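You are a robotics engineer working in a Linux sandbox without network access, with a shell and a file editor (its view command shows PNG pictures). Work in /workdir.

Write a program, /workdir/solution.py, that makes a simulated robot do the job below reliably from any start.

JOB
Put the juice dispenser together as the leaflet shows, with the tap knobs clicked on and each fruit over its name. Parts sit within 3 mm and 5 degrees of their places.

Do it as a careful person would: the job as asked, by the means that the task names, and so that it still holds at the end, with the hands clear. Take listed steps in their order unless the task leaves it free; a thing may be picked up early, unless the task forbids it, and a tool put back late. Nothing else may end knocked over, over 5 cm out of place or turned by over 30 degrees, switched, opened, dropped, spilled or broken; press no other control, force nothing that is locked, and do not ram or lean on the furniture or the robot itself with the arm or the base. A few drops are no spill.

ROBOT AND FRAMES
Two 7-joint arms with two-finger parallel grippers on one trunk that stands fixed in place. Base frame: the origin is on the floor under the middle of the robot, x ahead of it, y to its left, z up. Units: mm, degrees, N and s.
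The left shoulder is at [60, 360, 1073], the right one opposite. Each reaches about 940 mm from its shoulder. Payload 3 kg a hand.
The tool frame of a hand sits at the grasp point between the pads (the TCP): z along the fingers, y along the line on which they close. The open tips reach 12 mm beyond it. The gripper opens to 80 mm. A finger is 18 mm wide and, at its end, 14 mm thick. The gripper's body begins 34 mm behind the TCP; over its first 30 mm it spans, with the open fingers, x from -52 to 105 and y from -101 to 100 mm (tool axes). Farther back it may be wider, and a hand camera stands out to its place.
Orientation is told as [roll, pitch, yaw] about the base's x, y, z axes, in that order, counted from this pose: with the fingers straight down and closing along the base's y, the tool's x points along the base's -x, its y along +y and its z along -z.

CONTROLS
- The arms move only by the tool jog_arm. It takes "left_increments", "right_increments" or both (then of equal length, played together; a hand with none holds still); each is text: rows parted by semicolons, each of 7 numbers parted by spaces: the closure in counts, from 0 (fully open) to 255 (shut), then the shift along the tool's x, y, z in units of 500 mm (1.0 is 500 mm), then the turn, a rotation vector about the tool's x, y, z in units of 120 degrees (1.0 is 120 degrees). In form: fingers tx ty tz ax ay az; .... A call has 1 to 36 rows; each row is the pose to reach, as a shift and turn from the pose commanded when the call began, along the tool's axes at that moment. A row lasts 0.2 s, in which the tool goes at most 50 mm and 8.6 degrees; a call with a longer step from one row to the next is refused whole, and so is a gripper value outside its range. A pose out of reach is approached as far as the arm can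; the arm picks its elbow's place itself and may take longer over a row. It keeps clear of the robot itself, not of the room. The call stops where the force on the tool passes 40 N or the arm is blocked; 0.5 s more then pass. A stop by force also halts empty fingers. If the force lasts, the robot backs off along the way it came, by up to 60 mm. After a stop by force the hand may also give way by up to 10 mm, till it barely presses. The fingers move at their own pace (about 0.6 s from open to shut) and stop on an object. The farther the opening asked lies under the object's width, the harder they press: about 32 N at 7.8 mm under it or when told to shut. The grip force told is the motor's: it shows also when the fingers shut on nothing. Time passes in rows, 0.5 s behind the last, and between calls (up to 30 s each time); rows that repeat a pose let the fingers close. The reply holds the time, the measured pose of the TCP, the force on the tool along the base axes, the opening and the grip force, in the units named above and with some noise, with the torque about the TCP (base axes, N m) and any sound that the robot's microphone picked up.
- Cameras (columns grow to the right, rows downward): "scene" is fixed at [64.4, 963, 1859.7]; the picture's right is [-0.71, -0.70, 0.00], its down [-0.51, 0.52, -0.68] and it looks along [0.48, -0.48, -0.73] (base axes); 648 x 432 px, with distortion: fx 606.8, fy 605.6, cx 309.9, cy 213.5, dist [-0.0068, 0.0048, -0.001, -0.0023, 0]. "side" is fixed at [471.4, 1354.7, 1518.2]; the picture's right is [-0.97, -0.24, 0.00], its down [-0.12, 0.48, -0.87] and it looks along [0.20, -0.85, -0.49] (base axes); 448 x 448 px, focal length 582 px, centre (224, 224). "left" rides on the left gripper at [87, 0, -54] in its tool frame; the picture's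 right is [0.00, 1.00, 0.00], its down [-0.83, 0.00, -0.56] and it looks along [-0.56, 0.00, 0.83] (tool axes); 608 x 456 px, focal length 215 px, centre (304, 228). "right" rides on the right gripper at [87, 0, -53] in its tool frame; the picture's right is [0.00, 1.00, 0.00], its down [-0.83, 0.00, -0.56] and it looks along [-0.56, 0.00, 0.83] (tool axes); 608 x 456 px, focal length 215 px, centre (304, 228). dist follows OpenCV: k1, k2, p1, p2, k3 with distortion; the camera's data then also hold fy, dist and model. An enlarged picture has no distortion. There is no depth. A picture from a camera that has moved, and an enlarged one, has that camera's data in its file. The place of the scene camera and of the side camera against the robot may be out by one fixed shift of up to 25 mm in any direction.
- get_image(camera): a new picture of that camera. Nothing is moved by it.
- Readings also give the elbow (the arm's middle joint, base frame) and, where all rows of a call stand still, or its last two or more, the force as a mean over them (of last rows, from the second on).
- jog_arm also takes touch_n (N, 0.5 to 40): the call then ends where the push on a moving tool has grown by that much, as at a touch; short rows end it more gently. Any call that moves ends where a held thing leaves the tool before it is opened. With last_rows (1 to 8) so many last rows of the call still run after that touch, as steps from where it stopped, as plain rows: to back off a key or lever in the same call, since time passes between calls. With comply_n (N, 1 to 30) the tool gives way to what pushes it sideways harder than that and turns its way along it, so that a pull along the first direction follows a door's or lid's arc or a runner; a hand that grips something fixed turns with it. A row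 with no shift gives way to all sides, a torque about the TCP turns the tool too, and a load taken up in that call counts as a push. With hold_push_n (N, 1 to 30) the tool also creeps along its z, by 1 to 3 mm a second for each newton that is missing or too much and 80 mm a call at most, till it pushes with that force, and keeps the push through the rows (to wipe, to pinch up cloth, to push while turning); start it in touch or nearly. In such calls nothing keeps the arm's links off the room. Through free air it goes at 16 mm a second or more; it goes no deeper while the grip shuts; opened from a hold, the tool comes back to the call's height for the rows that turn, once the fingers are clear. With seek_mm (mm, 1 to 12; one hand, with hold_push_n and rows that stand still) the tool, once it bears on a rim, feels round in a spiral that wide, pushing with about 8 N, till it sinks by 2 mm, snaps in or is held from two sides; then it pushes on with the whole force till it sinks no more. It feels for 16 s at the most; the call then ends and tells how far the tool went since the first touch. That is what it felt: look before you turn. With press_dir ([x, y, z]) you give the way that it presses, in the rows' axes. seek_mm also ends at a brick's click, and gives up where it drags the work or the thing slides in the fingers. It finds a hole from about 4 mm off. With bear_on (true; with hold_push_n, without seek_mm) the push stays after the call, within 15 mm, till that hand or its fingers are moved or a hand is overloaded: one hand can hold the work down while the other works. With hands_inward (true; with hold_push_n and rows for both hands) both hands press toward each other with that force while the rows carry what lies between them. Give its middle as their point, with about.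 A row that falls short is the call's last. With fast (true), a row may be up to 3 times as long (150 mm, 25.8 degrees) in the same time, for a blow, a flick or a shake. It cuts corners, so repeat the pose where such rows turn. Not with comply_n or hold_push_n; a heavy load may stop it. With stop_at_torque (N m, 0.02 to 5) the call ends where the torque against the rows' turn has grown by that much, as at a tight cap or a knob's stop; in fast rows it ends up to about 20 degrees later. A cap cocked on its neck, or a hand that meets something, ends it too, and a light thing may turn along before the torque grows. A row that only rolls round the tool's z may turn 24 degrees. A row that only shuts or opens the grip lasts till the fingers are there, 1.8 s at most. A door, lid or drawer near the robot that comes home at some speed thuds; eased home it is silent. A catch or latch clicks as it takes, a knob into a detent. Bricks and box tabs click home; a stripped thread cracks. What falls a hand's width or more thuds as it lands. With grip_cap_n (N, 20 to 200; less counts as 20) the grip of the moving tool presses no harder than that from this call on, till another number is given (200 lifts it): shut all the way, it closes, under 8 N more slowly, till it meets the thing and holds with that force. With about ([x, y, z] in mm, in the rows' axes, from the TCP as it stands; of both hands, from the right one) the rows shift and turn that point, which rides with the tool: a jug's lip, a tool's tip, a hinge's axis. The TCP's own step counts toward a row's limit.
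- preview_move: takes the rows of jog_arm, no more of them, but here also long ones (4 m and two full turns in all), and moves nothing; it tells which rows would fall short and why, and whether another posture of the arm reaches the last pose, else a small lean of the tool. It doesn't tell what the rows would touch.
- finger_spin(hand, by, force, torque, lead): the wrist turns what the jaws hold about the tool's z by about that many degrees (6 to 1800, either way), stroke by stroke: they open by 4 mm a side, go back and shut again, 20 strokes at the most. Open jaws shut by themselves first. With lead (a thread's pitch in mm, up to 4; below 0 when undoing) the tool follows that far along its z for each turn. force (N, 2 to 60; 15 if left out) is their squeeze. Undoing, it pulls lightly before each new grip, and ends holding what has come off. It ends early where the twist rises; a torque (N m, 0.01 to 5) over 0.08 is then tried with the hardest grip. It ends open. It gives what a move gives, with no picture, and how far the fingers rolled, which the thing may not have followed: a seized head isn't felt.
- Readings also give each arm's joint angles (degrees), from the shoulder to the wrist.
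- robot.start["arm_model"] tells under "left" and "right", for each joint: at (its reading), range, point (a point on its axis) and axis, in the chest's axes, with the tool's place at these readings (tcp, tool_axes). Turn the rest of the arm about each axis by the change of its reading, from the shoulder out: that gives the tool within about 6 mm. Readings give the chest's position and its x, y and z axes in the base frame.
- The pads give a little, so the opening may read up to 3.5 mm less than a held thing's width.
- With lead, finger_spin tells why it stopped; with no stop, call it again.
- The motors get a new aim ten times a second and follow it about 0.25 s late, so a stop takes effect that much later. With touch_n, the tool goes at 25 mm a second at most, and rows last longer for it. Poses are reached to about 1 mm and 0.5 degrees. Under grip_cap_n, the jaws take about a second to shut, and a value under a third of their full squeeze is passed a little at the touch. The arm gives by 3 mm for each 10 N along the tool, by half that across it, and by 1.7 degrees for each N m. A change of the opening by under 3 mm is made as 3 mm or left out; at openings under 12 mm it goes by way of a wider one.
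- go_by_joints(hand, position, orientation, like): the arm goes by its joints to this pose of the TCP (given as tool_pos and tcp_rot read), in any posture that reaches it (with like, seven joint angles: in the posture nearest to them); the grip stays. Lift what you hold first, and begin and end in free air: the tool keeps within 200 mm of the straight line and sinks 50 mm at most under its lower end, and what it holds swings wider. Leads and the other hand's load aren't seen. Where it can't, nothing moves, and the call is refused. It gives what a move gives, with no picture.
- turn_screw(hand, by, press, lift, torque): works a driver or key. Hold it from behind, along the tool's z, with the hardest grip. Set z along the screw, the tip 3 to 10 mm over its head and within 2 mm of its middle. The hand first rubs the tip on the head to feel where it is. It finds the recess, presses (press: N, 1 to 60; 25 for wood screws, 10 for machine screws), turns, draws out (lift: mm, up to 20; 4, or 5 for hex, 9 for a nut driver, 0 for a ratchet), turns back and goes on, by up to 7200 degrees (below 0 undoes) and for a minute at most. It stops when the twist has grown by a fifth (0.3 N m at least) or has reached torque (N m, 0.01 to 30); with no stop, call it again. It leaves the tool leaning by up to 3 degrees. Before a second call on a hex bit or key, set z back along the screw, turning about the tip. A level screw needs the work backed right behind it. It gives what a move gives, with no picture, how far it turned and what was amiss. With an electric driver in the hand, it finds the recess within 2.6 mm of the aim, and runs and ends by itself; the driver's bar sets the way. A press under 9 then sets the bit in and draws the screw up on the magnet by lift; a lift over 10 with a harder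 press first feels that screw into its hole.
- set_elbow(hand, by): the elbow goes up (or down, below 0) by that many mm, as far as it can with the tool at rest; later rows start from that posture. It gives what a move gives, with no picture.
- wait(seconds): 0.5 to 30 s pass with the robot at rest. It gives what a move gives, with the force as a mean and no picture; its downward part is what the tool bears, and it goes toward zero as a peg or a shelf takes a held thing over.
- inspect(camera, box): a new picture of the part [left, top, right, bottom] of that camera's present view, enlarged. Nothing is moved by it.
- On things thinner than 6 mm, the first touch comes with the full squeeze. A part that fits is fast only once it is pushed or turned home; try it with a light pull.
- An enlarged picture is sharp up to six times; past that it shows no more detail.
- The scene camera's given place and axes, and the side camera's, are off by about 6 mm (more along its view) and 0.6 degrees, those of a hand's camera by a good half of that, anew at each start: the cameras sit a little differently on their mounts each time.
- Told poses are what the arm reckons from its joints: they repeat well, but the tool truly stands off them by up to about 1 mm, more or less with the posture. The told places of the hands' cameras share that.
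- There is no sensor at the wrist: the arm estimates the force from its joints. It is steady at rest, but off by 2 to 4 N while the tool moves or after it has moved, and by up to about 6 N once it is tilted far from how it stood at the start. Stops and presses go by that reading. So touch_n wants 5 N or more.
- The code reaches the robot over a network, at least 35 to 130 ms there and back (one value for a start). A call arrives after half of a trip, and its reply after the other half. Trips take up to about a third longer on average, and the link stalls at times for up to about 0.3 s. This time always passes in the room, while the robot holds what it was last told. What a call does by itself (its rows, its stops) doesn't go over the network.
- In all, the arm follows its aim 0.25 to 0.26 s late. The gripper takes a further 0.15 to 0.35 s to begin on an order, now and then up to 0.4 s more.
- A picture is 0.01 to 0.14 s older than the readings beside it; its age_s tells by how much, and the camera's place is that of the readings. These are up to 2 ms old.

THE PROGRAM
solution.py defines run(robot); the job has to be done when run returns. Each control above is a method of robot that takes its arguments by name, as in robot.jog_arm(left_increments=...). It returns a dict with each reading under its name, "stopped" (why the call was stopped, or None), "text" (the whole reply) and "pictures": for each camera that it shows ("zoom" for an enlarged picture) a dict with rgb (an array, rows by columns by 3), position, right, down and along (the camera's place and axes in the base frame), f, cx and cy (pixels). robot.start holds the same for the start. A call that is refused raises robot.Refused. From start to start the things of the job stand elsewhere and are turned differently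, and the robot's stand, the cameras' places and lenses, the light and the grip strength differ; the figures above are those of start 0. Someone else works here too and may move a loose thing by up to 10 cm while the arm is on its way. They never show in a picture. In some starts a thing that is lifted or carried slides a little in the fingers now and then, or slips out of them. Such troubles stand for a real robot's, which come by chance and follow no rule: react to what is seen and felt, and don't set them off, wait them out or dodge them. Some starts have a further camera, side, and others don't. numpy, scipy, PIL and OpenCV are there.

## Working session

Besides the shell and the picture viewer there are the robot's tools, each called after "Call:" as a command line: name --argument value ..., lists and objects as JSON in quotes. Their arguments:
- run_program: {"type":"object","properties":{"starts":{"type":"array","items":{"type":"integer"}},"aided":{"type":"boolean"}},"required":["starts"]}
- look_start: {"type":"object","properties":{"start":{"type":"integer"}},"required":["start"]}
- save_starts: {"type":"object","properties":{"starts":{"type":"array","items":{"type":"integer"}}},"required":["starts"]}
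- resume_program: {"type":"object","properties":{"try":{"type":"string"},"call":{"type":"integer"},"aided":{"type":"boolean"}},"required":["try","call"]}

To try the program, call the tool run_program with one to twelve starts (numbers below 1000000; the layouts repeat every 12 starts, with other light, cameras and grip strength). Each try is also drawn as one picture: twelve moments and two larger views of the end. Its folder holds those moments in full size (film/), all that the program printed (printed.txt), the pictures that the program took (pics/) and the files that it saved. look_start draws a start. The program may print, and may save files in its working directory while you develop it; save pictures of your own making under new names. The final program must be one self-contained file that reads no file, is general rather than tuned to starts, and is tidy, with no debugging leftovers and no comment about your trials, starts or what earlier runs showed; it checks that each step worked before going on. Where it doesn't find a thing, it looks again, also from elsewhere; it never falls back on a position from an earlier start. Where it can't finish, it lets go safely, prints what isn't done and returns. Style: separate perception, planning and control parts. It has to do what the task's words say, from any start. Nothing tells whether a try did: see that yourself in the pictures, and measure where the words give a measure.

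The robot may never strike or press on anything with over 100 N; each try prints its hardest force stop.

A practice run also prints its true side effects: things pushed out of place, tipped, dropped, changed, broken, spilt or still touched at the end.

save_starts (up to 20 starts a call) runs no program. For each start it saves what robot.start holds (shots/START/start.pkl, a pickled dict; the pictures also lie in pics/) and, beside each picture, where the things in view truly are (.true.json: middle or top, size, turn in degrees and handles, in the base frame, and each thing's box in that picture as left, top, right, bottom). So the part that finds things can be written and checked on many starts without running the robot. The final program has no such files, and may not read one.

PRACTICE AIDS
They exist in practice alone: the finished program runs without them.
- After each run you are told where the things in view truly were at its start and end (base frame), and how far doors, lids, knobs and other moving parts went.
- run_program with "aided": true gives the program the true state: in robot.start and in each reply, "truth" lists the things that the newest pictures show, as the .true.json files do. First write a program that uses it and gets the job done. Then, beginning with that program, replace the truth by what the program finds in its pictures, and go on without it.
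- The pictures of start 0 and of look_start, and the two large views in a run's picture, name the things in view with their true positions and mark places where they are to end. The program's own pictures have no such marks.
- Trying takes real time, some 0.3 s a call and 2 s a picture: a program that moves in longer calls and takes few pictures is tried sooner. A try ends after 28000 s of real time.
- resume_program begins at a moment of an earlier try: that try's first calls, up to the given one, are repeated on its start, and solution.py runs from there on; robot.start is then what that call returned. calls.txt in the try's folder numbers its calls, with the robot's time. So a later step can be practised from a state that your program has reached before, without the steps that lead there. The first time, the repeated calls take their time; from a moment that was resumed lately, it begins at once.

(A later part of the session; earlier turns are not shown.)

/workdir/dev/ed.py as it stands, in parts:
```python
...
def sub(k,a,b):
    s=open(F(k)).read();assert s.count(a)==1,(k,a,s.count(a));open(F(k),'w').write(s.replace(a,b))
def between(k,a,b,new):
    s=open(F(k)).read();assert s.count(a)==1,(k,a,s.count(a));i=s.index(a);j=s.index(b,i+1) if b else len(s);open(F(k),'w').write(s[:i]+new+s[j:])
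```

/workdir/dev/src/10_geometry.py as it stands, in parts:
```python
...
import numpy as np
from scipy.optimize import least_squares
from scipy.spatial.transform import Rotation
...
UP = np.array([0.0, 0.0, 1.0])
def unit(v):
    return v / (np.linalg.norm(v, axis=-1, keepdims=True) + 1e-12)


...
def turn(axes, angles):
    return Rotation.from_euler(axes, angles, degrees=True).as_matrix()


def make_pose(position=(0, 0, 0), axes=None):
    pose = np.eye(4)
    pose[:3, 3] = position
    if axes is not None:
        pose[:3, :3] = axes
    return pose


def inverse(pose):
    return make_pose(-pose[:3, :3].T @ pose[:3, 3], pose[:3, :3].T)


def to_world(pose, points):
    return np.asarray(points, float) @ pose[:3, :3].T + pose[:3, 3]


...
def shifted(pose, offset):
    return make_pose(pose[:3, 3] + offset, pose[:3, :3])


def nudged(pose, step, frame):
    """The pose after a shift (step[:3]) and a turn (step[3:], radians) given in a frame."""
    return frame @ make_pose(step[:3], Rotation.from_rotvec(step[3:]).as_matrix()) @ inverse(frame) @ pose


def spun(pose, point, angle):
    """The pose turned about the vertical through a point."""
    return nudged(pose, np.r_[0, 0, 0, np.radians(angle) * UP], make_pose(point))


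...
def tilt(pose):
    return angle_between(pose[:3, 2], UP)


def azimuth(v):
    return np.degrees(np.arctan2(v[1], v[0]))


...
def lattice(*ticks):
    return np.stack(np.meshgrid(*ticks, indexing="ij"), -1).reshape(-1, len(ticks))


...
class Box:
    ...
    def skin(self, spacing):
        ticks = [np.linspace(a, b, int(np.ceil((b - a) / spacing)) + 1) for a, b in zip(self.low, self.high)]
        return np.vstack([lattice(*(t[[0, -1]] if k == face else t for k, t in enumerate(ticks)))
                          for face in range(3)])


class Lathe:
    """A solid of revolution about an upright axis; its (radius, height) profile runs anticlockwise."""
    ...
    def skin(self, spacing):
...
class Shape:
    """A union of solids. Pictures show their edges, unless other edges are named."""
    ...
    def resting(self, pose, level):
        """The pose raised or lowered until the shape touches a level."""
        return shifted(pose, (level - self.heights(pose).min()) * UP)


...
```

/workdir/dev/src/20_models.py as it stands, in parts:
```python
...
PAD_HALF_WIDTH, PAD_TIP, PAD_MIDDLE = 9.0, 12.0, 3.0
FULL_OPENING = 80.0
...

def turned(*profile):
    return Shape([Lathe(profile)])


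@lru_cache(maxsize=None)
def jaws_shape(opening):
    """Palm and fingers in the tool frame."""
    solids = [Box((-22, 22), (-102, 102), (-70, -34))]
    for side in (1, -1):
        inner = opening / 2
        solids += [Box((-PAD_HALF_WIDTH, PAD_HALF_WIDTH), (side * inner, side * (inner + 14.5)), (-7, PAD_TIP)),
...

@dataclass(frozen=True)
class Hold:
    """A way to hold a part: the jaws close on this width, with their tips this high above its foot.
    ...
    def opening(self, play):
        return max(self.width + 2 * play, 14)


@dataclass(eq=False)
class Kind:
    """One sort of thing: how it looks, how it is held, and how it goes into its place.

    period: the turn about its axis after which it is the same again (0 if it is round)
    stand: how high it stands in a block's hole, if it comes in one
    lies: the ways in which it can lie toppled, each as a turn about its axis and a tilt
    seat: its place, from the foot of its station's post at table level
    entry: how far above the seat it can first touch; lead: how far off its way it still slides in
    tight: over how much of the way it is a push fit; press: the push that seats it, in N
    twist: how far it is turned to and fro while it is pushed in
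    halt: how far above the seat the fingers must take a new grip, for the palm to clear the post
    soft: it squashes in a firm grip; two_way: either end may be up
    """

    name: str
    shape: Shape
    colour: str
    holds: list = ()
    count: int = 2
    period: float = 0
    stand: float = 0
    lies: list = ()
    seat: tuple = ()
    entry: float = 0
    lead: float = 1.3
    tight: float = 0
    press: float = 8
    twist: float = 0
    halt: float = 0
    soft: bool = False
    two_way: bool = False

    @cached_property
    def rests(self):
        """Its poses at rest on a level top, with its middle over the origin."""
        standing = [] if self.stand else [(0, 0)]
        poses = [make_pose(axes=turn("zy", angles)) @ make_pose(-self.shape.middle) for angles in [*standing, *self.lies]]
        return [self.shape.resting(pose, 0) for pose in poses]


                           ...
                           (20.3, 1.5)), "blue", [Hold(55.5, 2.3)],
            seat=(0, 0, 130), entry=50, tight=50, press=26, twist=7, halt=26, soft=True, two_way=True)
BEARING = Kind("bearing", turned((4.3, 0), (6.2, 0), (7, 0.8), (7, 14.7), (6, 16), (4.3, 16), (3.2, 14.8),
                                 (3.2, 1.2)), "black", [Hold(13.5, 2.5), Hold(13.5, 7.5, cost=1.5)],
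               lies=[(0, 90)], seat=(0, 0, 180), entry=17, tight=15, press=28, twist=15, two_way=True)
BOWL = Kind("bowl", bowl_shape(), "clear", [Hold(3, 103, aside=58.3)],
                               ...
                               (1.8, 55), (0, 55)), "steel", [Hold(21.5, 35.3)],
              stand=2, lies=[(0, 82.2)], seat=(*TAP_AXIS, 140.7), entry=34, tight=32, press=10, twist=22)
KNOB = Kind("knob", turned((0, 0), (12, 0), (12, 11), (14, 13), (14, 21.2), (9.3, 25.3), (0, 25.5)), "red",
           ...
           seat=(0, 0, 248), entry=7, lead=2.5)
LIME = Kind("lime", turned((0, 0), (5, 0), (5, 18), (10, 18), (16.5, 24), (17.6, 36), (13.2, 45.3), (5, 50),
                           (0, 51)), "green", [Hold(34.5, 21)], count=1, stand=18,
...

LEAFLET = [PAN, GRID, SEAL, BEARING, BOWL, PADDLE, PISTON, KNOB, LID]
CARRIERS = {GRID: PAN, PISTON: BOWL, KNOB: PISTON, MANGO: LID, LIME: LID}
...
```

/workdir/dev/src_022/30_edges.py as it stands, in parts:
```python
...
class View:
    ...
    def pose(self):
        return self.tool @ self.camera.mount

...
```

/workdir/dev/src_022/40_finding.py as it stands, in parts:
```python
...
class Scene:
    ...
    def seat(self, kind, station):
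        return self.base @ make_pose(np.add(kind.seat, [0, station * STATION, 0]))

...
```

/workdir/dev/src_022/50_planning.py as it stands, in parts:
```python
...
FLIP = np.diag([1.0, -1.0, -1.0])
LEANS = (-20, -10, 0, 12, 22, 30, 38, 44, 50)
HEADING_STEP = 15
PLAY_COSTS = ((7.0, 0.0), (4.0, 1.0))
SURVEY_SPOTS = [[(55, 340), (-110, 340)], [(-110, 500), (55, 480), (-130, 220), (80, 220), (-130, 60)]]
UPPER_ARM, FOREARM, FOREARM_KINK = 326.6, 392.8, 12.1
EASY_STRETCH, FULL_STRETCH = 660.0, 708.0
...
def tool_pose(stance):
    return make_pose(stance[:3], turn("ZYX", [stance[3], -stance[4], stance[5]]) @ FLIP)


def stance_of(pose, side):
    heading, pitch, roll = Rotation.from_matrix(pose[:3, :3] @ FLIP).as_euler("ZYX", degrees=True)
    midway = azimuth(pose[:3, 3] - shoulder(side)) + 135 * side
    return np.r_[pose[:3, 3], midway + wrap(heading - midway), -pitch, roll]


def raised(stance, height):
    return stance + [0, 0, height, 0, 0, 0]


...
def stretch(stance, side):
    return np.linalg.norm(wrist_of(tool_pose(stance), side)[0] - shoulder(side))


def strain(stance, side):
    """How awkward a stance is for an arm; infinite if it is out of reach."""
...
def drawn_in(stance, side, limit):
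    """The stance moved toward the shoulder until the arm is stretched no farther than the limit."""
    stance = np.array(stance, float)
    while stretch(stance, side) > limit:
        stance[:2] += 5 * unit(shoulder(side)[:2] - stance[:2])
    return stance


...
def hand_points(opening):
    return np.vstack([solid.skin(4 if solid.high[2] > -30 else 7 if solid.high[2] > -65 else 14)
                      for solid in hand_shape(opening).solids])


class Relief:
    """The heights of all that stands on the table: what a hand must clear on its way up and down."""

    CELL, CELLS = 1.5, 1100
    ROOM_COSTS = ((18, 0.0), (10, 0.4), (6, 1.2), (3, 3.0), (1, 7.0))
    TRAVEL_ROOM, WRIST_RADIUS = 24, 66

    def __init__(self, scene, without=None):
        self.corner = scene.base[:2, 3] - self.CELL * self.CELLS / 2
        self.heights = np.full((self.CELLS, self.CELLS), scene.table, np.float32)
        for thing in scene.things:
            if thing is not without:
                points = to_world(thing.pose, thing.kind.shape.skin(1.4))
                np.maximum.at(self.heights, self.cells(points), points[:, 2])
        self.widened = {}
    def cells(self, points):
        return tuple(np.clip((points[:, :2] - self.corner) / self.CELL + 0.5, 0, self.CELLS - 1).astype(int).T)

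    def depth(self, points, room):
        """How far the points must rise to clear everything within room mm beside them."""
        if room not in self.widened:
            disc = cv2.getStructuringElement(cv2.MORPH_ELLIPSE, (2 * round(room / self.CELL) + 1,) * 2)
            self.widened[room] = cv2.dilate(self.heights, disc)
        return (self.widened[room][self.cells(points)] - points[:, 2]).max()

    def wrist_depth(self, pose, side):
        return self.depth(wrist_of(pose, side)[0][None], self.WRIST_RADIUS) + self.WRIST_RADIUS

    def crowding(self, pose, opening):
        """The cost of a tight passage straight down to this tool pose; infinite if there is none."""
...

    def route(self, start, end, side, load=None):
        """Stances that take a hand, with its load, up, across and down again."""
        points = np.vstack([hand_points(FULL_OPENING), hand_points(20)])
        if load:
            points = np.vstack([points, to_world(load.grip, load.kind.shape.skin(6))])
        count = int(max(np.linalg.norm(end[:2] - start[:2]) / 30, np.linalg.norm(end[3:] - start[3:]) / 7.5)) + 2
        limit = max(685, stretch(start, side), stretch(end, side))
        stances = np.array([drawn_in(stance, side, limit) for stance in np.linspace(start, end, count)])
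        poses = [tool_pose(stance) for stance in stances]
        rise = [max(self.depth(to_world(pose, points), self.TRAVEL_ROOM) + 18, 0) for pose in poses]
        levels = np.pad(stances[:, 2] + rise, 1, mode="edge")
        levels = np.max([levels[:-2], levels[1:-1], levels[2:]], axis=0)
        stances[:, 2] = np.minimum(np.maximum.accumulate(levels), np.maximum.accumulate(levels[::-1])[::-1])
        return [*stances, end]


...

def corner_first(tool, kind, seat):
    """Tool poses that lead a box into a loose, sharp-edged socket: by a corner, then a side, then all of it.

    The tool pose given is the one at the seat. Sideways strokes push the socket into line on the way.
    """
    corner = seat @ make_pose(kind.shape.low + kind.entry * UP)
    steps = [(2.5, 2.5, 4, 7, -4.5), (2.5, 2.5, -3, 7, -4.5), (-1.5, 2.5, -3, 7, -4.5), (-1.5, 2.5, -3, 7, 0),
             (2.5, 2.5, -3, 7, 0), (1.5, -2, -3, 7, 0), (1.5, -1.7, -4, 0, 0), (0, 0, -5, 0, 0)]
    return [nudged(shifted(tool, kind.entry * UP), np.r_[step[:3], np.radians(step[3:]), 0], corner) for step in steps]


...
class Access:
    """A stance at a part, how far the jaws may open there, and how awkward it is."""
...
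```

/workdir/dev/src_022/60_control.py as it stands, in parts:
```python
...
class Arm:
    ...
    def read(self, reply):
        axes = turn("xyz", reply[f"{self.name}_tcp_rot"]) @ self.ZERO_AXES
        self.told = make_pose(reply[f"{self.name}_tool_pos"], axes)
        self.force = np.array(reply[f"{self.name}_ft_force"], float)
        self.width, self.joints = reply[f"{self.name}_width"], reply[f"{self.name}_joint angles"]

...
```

View /workdir/start0/pics/000_scene.png

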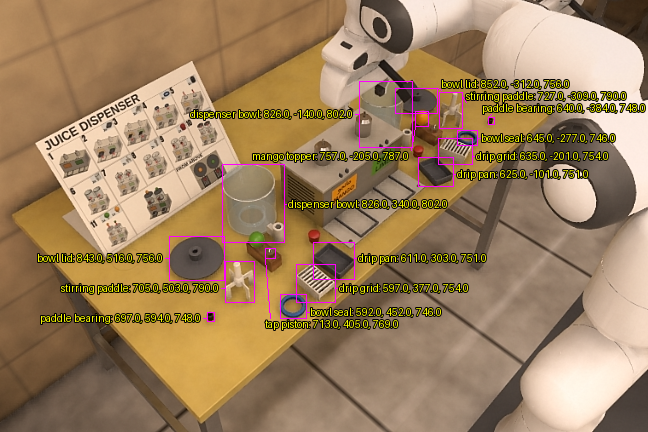

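```bash
cd /workdir && ls; ls runs 2>/dev/null | tail -30; cat sl.sh lg.sh; cat dev/p1.py dev/rv.py dev/res.py dev/ix.py dev/ed.py; nproc; free -g
```

```text
build.py
dev
lg.sh
mont.py
pics
runs
shots
showtrue.py
sl.sh
solution.py
start0
010_start2
014_start0
014_start11
014_start2
014_start7
014_start9
015_start7
016_start7
017_start7
018_start7
019_start0
019_start11
019_start2
019_start7
020_start0
021_start0
022_start12
022_start13
022_start14
022_start15
022_start16
022_start17
022_start18
022_start19
022_start20
022_start21
022_start22
022_start23
023_start0
#!/bin/bash
# sl.sh RUN KIND [maxlines] [grep -v]: log of the steps of one kind, pushes folded into one line
awk -v k="$2" '/=====/{f=index($0,k)>0} f' runs/$1/log.txt | grep -v -E "${4:-likeness|base drift|survey|parked|  # |    hand|  drift}" | tr -s ' ' | sed -e 's/-0\. /0 /g; s/-0\.\]/0]/g; s/\. / /g; s/\.\]/]/g; s/\[ /[/g; s/ \]/]/g; s/stopped in row .* changed by as much.*/touch/; s/stopped in row .*left the tool.*/LEFT TOOL/' | awk '/ push /{gsub(/[][]/,"");p=p" "$5":"$6","$7","$8;w=$9;next}{if(p)print "   push"p" w"w;p="";print substr($0,1,150)}' | head -${3:-40}
#!/bin/bash
# lg.sh RUN FROM TO [extra grep -v]
awk -v a=${2:-0} -v b=${3:-99999} '$1>=a&&$1<=b' runs/$1/log.txt | grep -v -E "${4:-likeness|  # |base drift}" | awk '/ push /{p=$0;next}{if(p)print p;p="";print}' | tr -s ' ' | sed -e 's/-0\. /0 /g; s/-0\.\]/0]/g; s/\. / /g; s/\.\]/]/g; s/\[ /[/g; s/ \]/]/g; s/stopped in row .* changed by as much.*/touch/' | cut -c1-190
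exec(open('/workdir/dev/c4.py').read())
for s in map(int,sys.argv[1:]):
    sc=Scene(make_pose([775,Y0[s],740]));T=truths(s);print('start',s,len(T))
    sc.things+=[Thing(K[n],p,n=='block') for n,p in T]+[Thing(KNOB,make_pose([703,Y0[s]+k*207,740])) for k in(1,-1)]
    for kind,st in [(k,st) for k in LEAFLET for st in(1,-1)]+[(MANGO,1),(LIME,-1)]:
        t=time.time();L=[t for t in sc.of(kind) if not t.fixed];seat=sc.seat(kind,st)
        if L:
            th=max(L,key=lambda t:st*t.pose[1,3]);P=Planner(sc,kind,th);M=P.moves(th.pose,shifted(seat,kind.halt*UP));sc.things.remove(th)
            if M and M[0].cost<3.5: pass
            elif M: m=M[0];print(kind.name.ljust(9),st,'n',len(M),'arm',m.side,m.pick.stance[3:5].round(),m.place.stance[3].round(),kind.holds.index(m.hold),'cost %.1f'%m.cost,[(P.relief.crowding(tool_pose(x.stance),x.opening),x.opening,round(stretch(x.stance,m.side))) for x in(m.pick,m.place)],'%.1fs'%(time.time()-t))
            else: print(kind.name,st,'NONE')
        if kind.halt: a=P.best_of(grasps(kind,seat,kind.holds[0]),seat,kind.holds[0],M[0].side,M[0].place.stance[3]);print('   regrip',M[0].side,a.stance[3:5].round(),round(a.cost,1))
        sc.things.append(Thing(kind,seat,True))
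exec(open('/workdir/dev/dv.py').read())
KN={k.name:k for k in SEARCH_ORDER+[BASE]}
import functools
@functools.lru_cache(maxsize=3)
def recs(run):
    out=[]
    with open(f'/workdir/runs/{run}/views.pkl','rb') as f:
        try:
            while 1: out.append(pickle.load(f))
        except Exception: pass
    return out
def RV(run,i):
    d=recs(run)[i];p=dict(d['picture'],rgb=cv2.imdecode(d['picture']['rgb'],1))
    v=View(p,Camera(d['mount'],d['grey']),d['tool'][:3,3],d['opening']);v.tool=d['tool'];v.meta=p;v.rec=d;v.truth=d['truth']
    if d['things']:
        v.scene=Scene(d['things'][0][1]);v.scene.things=[Thing(KN[n],q,f) for n,q,f in d['things']]
    v.held=Thing(KN[d['held'][0]],d['held'][1]) if d['held'] else None
    return v
def over(v):
    it=[(t.kind.shape,t.pose) for t in getattr(v,'scene',Scene(np.eye(4))).things]
    if v.held: it.append((v.held.kind.shape,v.tool@v.held.pose))
    im=v.meta['rgb'].copy()
    for sh,pose in it:
        o=Outline(v,sh,pose,[b for b in it if b[1] is not pose])
        for p,f in zip(o.pixels,o.outer): cv2.circle(im,(int(p[0]*8),int(p[1]*8)),6,(255,0,255) if f else (0,255,255),-1,cv2.LINE_AA,3)
    return im
if sys.argv[0].endswith('rv.py'):
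    ims=[];raw='raw' in sys.argv
    for a in sys.argv[1:]:
        if a=='raw': continue
        if '_' in a: run=a;continue
        v=RV(run,int(a));im=v.meta['rgb'].copy() if raw else over(v);cv2.putText(im,a,(4,20),0,.7,(255,255,255),2);ims.append(im)
    mont(ims,min(len(ims),2 if len(ims) in(2,4) else 3 if len(ims)<10 else 4),size=(1500,1150))
def crop(v,shape,p,n=360,over=True,pad=1.25,blockers=()):
    px=v.project(to_world(p,shape.skin(10.)));c=(px.min(0)+px.max(0))/2;r=np.ptp(px,axis=0).max()/2*pad;k=n/2/r
    im=cv2.warpAffine(v.meta['rgb'],np.array([[k,0,n/2-k*c[0]],[0,k,n/2-k*c[1]]]),(n,n),flags=cv2.INTER_CUBIC)
    if over:
        o=Outline(v,shape,p,blockers)
        for q,f in zip((o.pixels-c)*k+n/2,o.outer): cv2.circle(im,(int(q[0]*8),int(q[1]*8)),6,(255,0,255) if f else (0,255,255),-1,cv2.LINE_AA,3)
    return im
def fixm(v):
    m=v.camera.mount;v.camera.mount=nudged(m,np.r_[.63,0,.82,0,np.radians(-.15),0],make_pose(m[:3,3]));return v
# res.py RUN VIEW body.py : build a solution that restores the job's state at that view, then runs trial(job)
import sys,pickle,re,subprocess,numpy as np
run,iv,body=sys.argv[1],int(sys.argv[2]),sys.argv[3]
R=[]
with open(f'/workdir/runs/{run}/views.pkl','rb') as f:
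    try:
        while 1: R.append(pickle.load(f))
    except Exception: pass
L=open(f'/workdir/runs/{run}/log.txt').read()
bases={int(m[1]):([float(x) for x in m[2].split()],float(m[3]),[float(x) for x in m[4].split()]) for m in re.finditer(r' base (-?1) \[(.*?)\] (\S+) \[(.*?)\]',L)}
mounts={s:next(d['mount'] for d in R[::-1] if np.allclose(d['grey'],b[2],atol=.02)).tolist() for s,b in bases.items()}
d=R[iv]
st=dict(things=[(n,p.tolist(),f) for n,p,f in d['things']],bases=bases,mounts=mounts,held=d['held'] and (d['held'][0],d['held'][1].tolist()))
open('/tmp/res_.py','w').write(f'''
STATE = {st!r}
def run(robot):
    robot = Recorder(robot); job = Job(robot); robot.job = job
    KN = {{k.name: k for k in SEARCH_ORDER + [BASE]}}
    job.scene = Scene(np.array(STATE["things"][0][1]))
    job.scene.things = [Thing(KN[n], np.array(p), f) for n, p, f in STATE["things"]]
    for s, arm in job.arms.items():
        xyz, yaw, grey = STATE["bases"][s]
        arm.camera = Camera(np.array(STATE["mounts"][s]), np.array(grey)); arm.opening = arm.width
        arm.correction = job.scene.base @ inverse(make_pose(xyz, turn("z", yaw)))
    trial(job)
'''+open(body).read())
subprocess.run(['python3','/workdir/build.py','/tmp/res_.py'])
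pics=[l.split()[0] for l in open(f'/workdir/runs/{run}/calls.txt') if 'inspect' in l or 'get_image' in l]
print('view',iv,'is call',pics[iv])
# exec after rv.py: views(run, kindname, marker) -> indices of views followed by a log line with marker
import re
def views(run,kind,marker):
    out=[];k=None
    for l in open(f'/workdir/runs/{run}/log.txt'):
        if m:=re.search(r'===== (.*) (-?1)$',l.strip()): k=m[1]
        elif m:=re.search(r'  # (\d+)',l): i=int(m[1])
        elif marker in l and (kind is None or k==kind): out.append(i)
    return out
import glob
def F(k): return glob.glob(f'/workdir/dev/src/{k}*.py')[0]
def sub(k,a,b):
    s=open(F(k)).read();assert s.count(a)==1,(k,a,s.count(a));open(F(k),'w').write(s.replace(a,b))
def between(k,a,b,new):
    s=open(F(k)).read();assert s.count(a)==1,(k,a,s.count(a));i=s.index(a);j=s.index(b,i+1) if b else len(s);open(F(k),'w').write(s[:i]+new+s[j:])
2
               total        used        free      shared  buff/cache   available
Mem:               3           0           3           0           0           3
Swap:              0           0           0
```

```bash
cd /workdir && cat > /tmp/e.py <<'EOF'
exec(open('/workdir/dev/ed.py').read())
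sub('10','from scipy.optimize import least_squares','from scipy.ndimage import maximum_filter1d\nfrom scipy.optimize import least_squares')
sub('20','''def turned(*profile):
    return Shape([Lathe(profile)])
''','''def turned(*profile):
    return Shape([Lathe(profile)])


def fruit_shape(radius, half_height, centre):
    """An ellipsoid on a peg."""
    angles = np.linspace(np.arcsin((18 - centre) / half_height), np.pi / 2, 9)
    body = np.c_[radius * np.cos(angles), centre + half_height * np.sin(angles)].round(2)
    return turned((0, 0), (4, 0), (5, 1), (5, 18), *body)
''')
between('20','LIME = Kind(','LEAFLET = ','''LIME = Kind("lime", fruit_shape(17.6, 19.1, 32.7), "green", [Hold(34.5, 21)], count=1,
            stand=18, lies=[(0, 93)], seat=(0, 0, 263), entry=18, lead=2.5, twist=5)
MANGO = Kind("mango", fruit_shape(18.35, 22.6, 36.4), "orange", [Hold(36, 24)], count=1,
             stand=18, lies=[(0, 93)], seat=(0, 0, 263), entry=18, lead=2.5, twist=5)

''')
sub('20','tight: over how much of the way it is a push fit; press: the push that seats it, in N','tight: if it is a push fit, from how far above the seat; press: the push that seats it, in N')
sub('20','entry=50, tight=50,','entry=50, tight=55,')
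sub('20','entry=17, tight=15,','entry=17, tight=20,')
sub('20','entry=34, tight=32,','entry=34, tight=33,')

sub('50','LEANS = (-20, -10, 0, 12, 22, 30, 38, 44, 50)','LEANS = (-40, -30, -20, -10, 0, 12, 22, 30, 38, 44, 50, 58)')
sub('50','''SURVEY_SPOTS = [[(55, 340), (-110, 340)], [(-110, 500), (55, 480), (-130, 220), (80, 220), (-130, 60)]]
''','''SURVEY_SPOTS = [[(55, 340), (-110, 340)], [(-110, 500), (55, 480), (-130, 220), (80, 220), (-130, 60)],
                [(0, 60), (230, 300), (230, 80)]]
STOPOVER_AREA = lattice(np.arange(-120, 61, 20), np.arange(260, 481, 20), [0])
''')
between('50','    def route(self, start, end, side, load=None):','def corner_first','''    def roomiest(self, spots, level):
        """The one of the spots that lies farthest from all that rises above a level."""
        room = cv2.distanceTransform((self.heights < level + 1).astype(np.uint8), cv2.DIST_L2, 5)
        return spots[room[self.cells(spots)].argmax()]

    def route(self, start, end, side, load=None):
        """Stances that take a hand up, across and down again; a load is kept low where there is room."""
        points = np.vstack([hand_points(FULL_OPENING), hand_points(20)])
        if load:
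            points = np.vstack([hand_points(load.hold.opening(4)), to_world(load.grip, load.kind.shape.skin(6))])
        count = int(max(np.linalg.norm(end[:2] - start[:2]) / 24, np.linalg.norm(end[3:] - start[3:]) / 7.5)) + 1
        limit = max(685, stretch(start, side), stretch(end, side))
        stances = np.array([drawn_in(stance, side, limit) for stance in np.linspace(start, end, 3 * count + 1)])
        swept = [to_world(tool_pose(stance), points) for stance in stances]
        options = []
        for room, cost in self.TRAVEL_COSTS if load else self.TRAVEL_COSTS[:1]:
            levels = stances[:, 2] + [self.depth(places, room) + self.HEADROOM for places in swept]
            levels = np.maximum(maximum_filter1d(levels, 7)[::3], min(start[2], end[2]) if load else stances[::3, 2])
            levels[[0, -1]] = np.maximum(levels[[0, -1]], [start[2], end[2]])
            levels = np.minimum(np.maximum.accumulate(levels), np.maximum.accumulate(levels[::-1])[::-1])
            options.append((levels.max() + cost, levels))
        stances[::3, 2] = min(options, key=lambda option: option[0])[1]
        return [*stances[::3], end]


def grasps(kind, pose, hold):
    """Tool poses at which the jaws, closing about level, can take a thing that rests at this pose."""
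    floor = kind.shape.heights(pose).min()
    if hold.spin is None:
        level = np.cross(pose[:3, 2], UP) @ pose[:3, :3] if tilt(pose) > 1 else [0, 1]
        spins = azimuth(level) + np.arange(0, 360, 180 if tilt(pose) % 160 > 20 else kind.period % 360 or HEADING_STEP)
    else:
        spins = hold.spin + np.array([0, 180])
    offsets = set(itertools.product((hold.aside, -hold.aside), (hold.along, -hold.along)))
    for frame in (pose @ make_pose(axes=turn("z", spin)) for spin in spins):
        closing = frame[:3, 0]
        if abs(closing[2]) > 0.25:
            continue
        ahead = unit(np.cross(UP, closing))
        plumb = np.column_stack([ahead, closing, np.cross(ahead, closing)])
        for lean, offset in itertools.product(LEANS, offsets):
            axes = plumb @ turn("y", lean)
            pads = to_world(frame, [*offset, hold.tip + PAD_HALF_WIDTH * np.abs(pose[:3, 2] @ axes).sum()])
            pads[2] = max(pads[2], floor + 1.5 + np.abs(axes[2]) @ [PAD_HALF_WIDTH, hold.width / 2 + 20, PAD_HALF_WIDTH])
            yield make_pose(pads - PAD_MIDDLE * axes[:, 2], axes)


def placings(kind, grip, pose):
    """Tool poses that bring a part, held at the pose grip in the tool frame, to a pose or its like."""
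    start = 0 if kind.period else 90 - azimuth(grip[1, :3])
    spins = turn("z", start + np.arange(0, 360, kind.period or HEADING_STEP)[:, None])
    tool = inverse(grip)
    heights = pose[2, :3] @ spins @ tool[:3, :3]
    for spin in spins[(np.abs(heights[:, 1]) < 0.25) & (heights[:, 2] < -0.1)]:
        yield pose @ make_pose(axes=spin) @ tool


def set_downs(kind, grip, pose):
    """Tool poses at which a part is let go on the table to come to rest at a pose, if need be by rocking back."""
    floor = kind.shape.heights(pose).min()
    for tool, angle in itertools.product(placings(kind, grip, pose), (0, 12, -12)):
        if angle == 0 or not kind.stand:
            rocked = nudged(tool, np.radians([0, 0, 0, 0, angle, 0]), tool) @ grip
            yield kind.shape.resting(rocked, floor) @ inverse(grip)


def sidestep(pose, hold):
    """Where the fingers come down beside a toppled part whose wall they are to pinch."""
    return np.r_[30 * pose[:2, 2] * (hold.aside > 0 and tilt(pose) > 45), 0, 0, 0, 0]


''')
sub('50','''    TRAVEL_ROOM, WRIST_RADIUS = 24, 66
''','''    TRAVEL_COSTS = ((24, 0), (12, 30), (6, 70))
    HEADROOM, WRIST_RADIUS = 16, 66
''')
between('50','''@dataclass
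class Move:''',None,'''@dataclass(eq=False)
class Goal:
    """A pose to bring a part to: its seat, or a stopover with the cost of the onward way."""

    pose: np.ndarray
    onward: float = 0


@dataclass(order=True)
class Move:
    cost: float
    side: int = field(compare=False)
    hold: Hold = field(compare=False)
    start: np.ndarray = field(compare=False)
    goal: Goal = field(compare=False)
    pick: Access = field(compare=False)
    place: Access = field(compare=False)


def pose_key(pose):
    return *np.round(pose[:3, 3] + 0.01), *np.round(pose[:3, :2] * 50 + 0.01).ravel()


class Planner:
    """Chooses how to take one thing and how to put it down."""

    FAIR, REGRIP = 14.0, 4.0

    def __init__(self, scene, kind, without=None):
        self.scene, self.kind, self.relief = scene, kind, Relief(scene, without)
        self.rated, self.reached = {}, {}

    def access(self, pose, side, hold):
        """Rate a tool pose together with the way down to it."""
        key = side, hold.width, pose_key(pose)
        if key not in self.rated:
            stance = stance_of(pose, side)
            cost = strain(stance, side)
            if cost < np.inf:
                sunk = max(self.relief.wrist_depth(pose, side), 0)
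                cost = max(cost, strain(raised(stance, 110), side)) + sunk / 3 if sunk < 15 else np.inf
            options = [Access(cost + extra + self.relief.crowding(pose, hold.opening(play)), stance, hold.opening(play))
                       for play, extra in PLAY_COSTS if cost < np.inf]
            self.rated[key] = min(options, default=Access(np.inf, stance, 0))
        return self.rated[key]

    def twisting(self, pose, side, hold, seat):
        """Rate a tool pose at a seat together with the twist that the part gets there."""
        options = [self.access(spun(pose, seat[:3, 3], way * self.kind.twist), side, hold) for way in (0, 1, -1)]
        return replace(options[0], cost=np.mean([option.cost for option in options]))

    def places(self, grip, side, hold, goal):
        """The ways in which a hand with this grip can leave the part at a goal."""
        key = side, hold, goal, pose_key(grip)
        if key not in self.reached:
            if not goal.onward:
                options = [self.twisting(tool, side, hold, goal.pose) for tool in placings(self.kind, grip, goal.pose)]
            else:
                options = [self.access(tool, side, hold) for tool in set_downs(self.kind, grip, goal.pose)
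                           if not sidestep(goal.pose, hold).any()]
                options = [replace(option, cost=option.cost + abs(tilt(tool_pose(option.stance) @ grip) - tilt(goal.pose)) / 4)
                           for option in options if option.cost < np.inf]
            self.reached[key] = [option for option in options if option.cost < np.inf]
        return self.reached[key]

    def moves(self, pose, goals):
        """The ways to take the thing from a pose to one of the goals, best first."""
        moves = []
        for hold, side in itertools.product(self.kind.holds, (1, -1)):
            for tool in grasps(self.kind, pose, hold):
                pick, grip = self.access(tool, side, hold), inverse(tool) @ pose
                cost = max(pick, self.access(shifted(tool, sidestep(pose, hold)[:3]), side, hold)).cost
                if cost == np.inf or not clear_of_hand(self.kind, hold, pose_key(grip)):
                    continue
                cost += hold.cost + ((pick.stance[4] - 22) / 40) ** 2
                for goal in goals:
                    place = handiest(self.places(grip, side, hold, goal), pick.stance)
                    if place:
                        crossing = max(-side * pick.stance[1], -side * place.stance[1], 0) / 80
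                        moves.append(Move(cost + place.cost + crossing + goal.onward, side, hold, pose, goal, pick, place))
        return sorted(moves)
''')
EOF
python3 /tmp/e.py; cat dev/dv.py dev/c4.py | head -80
```

```text
import sys,pickle,glob,json,time,os
os.environ['OMP_NUM_THREADS']='1'
from PIL import Image
for f in sorted(glob.glob('/workdir/dev/src/*.py')): exec(compile(open(f).read(),f,'exec'))
np.set_printoptions(precision=2,suppress=True,linewidth=190)
def ld(n):
    d=pickle.load(open(n+'.pkl','rb'));d['rgb']=np.array(Image.open(n+'.png').convert('RGB'));return d
def LV(n,cam):
    p=ld(n);v=View(p,cam,p['tcp'],p['width']);v.truth=p.get('truth');v.meta=p;return v
def draw(v,items,k=1,blockers=()):
    im=cv2.resize(np.clip(v.rgb,0,255).astype(np.uint8),None,fx=k,fy=k,interpolation=cv2.INTER_CUBIC)
    for sh,pose in items:
        o=Outline(v,sh,pose,blockers)
        for p,f in zip(o.pixels,o.outer): cv2.circle(im,(int(round(((p[0]+.5)*k-.5)*8)),int(round(((p[1]+.5)*k-.5)*8))),7,(255,0,255) if f else (0,255,255),-1,cv2.LINE_AA,3)
    return im
def mont(ims,n,out='/tmp/m.png',size=(1600,1200)):
    h=max(i.shape[0] for i in ims);w=max(i.shape[1] for i in ims);M=Image.new('RGB',(w*n,h*((len(ims)+n-1)//n)))
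    for k,i in enumerate(ims): M.paste(Image.fromarray(i),(k%n*w,k//n*h))
    M.thumbnail(size);M.save(out)
Y0={s:0 if s in(1,2,4,10) else 200 if s==7 else 100 for s in range(12)}
def six(p,ref=np.eye(4),frame=None):
    d=difference(p,ref,ref if frame is None else frame);d[3:]=np.degrees(d[3:]);return d
__name__='x'
exec(open('/workdir/dev/c2.py').read())
K={k.name.split()[-1]:k for k in SEARCH_ORDER}
def greyed(s,h,names):
    vs=views(s,h,'A'+names);B=make_pose([775,Y0[s],740]);A=vs[0]
    A.camera.grey=np.median(sample(A.rgb,[A.project(to_world(B,lattice(np.linspace(-150,-100,6),np.linspace(-25,25,6),[6])))])[0],0)
    return vs[1:]
def crop(v,kind,p,n=400,over=True,pad=1.25):
    px=v.project(to_world(p,kind.shape.skin(10.)));c=(px.min(0)+px.max(0))/2;r=np.ptp(px,axis=0).max()/2*pad;k=n/2/r
    im=cv2.warpAffine(np.clip(v.meta['rgb'] if hasattr(v,'meta') else v.rgb,0,255).astype(np.uint8),np.array([[k,0,n/2-k*c[0]],[0,k,n/2-k*c[1]]]),(n,n),flags=cv2.INTER_CUBIC)
    if over:
        o=Outline(v,kind.shape,p)
        for q,f in zip((o.pixels-c)*k+n/2,o.outer): cv2.circle(im,(int(q[0]*8),int(q[1]*8)),9,(255,0,255) if f else (0,255,255),-1,cv2.LINE_AA,3)
    return im
if len(sys.argv)>2 and sys.argv[0].endswith('c4.py'):
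  ims=[]
  for n in sys.argv[1].split(','):
    for sh in sys.argv[2].split(','):
        s,h=int(sh[:-1]),sh[-1];v,=greyed(s,h,'D' if n in('bowl','lid') else 'E')
        p=[p for m,p in truths(s) if m==n and (p[1,3]-Y0[s])*(1 if h=='l' else -1)>0][0]
        p=fit([v],K[n].shape,p,[1,1,0,0,0,.5],1.5)
        ims.append(crop(v,K[n],p));print(n,sh,likeness(v,K[n],p,[]),Outline(v,K[n].shape,p).support())
  mont(ims,4,size=(1600,1600))
```

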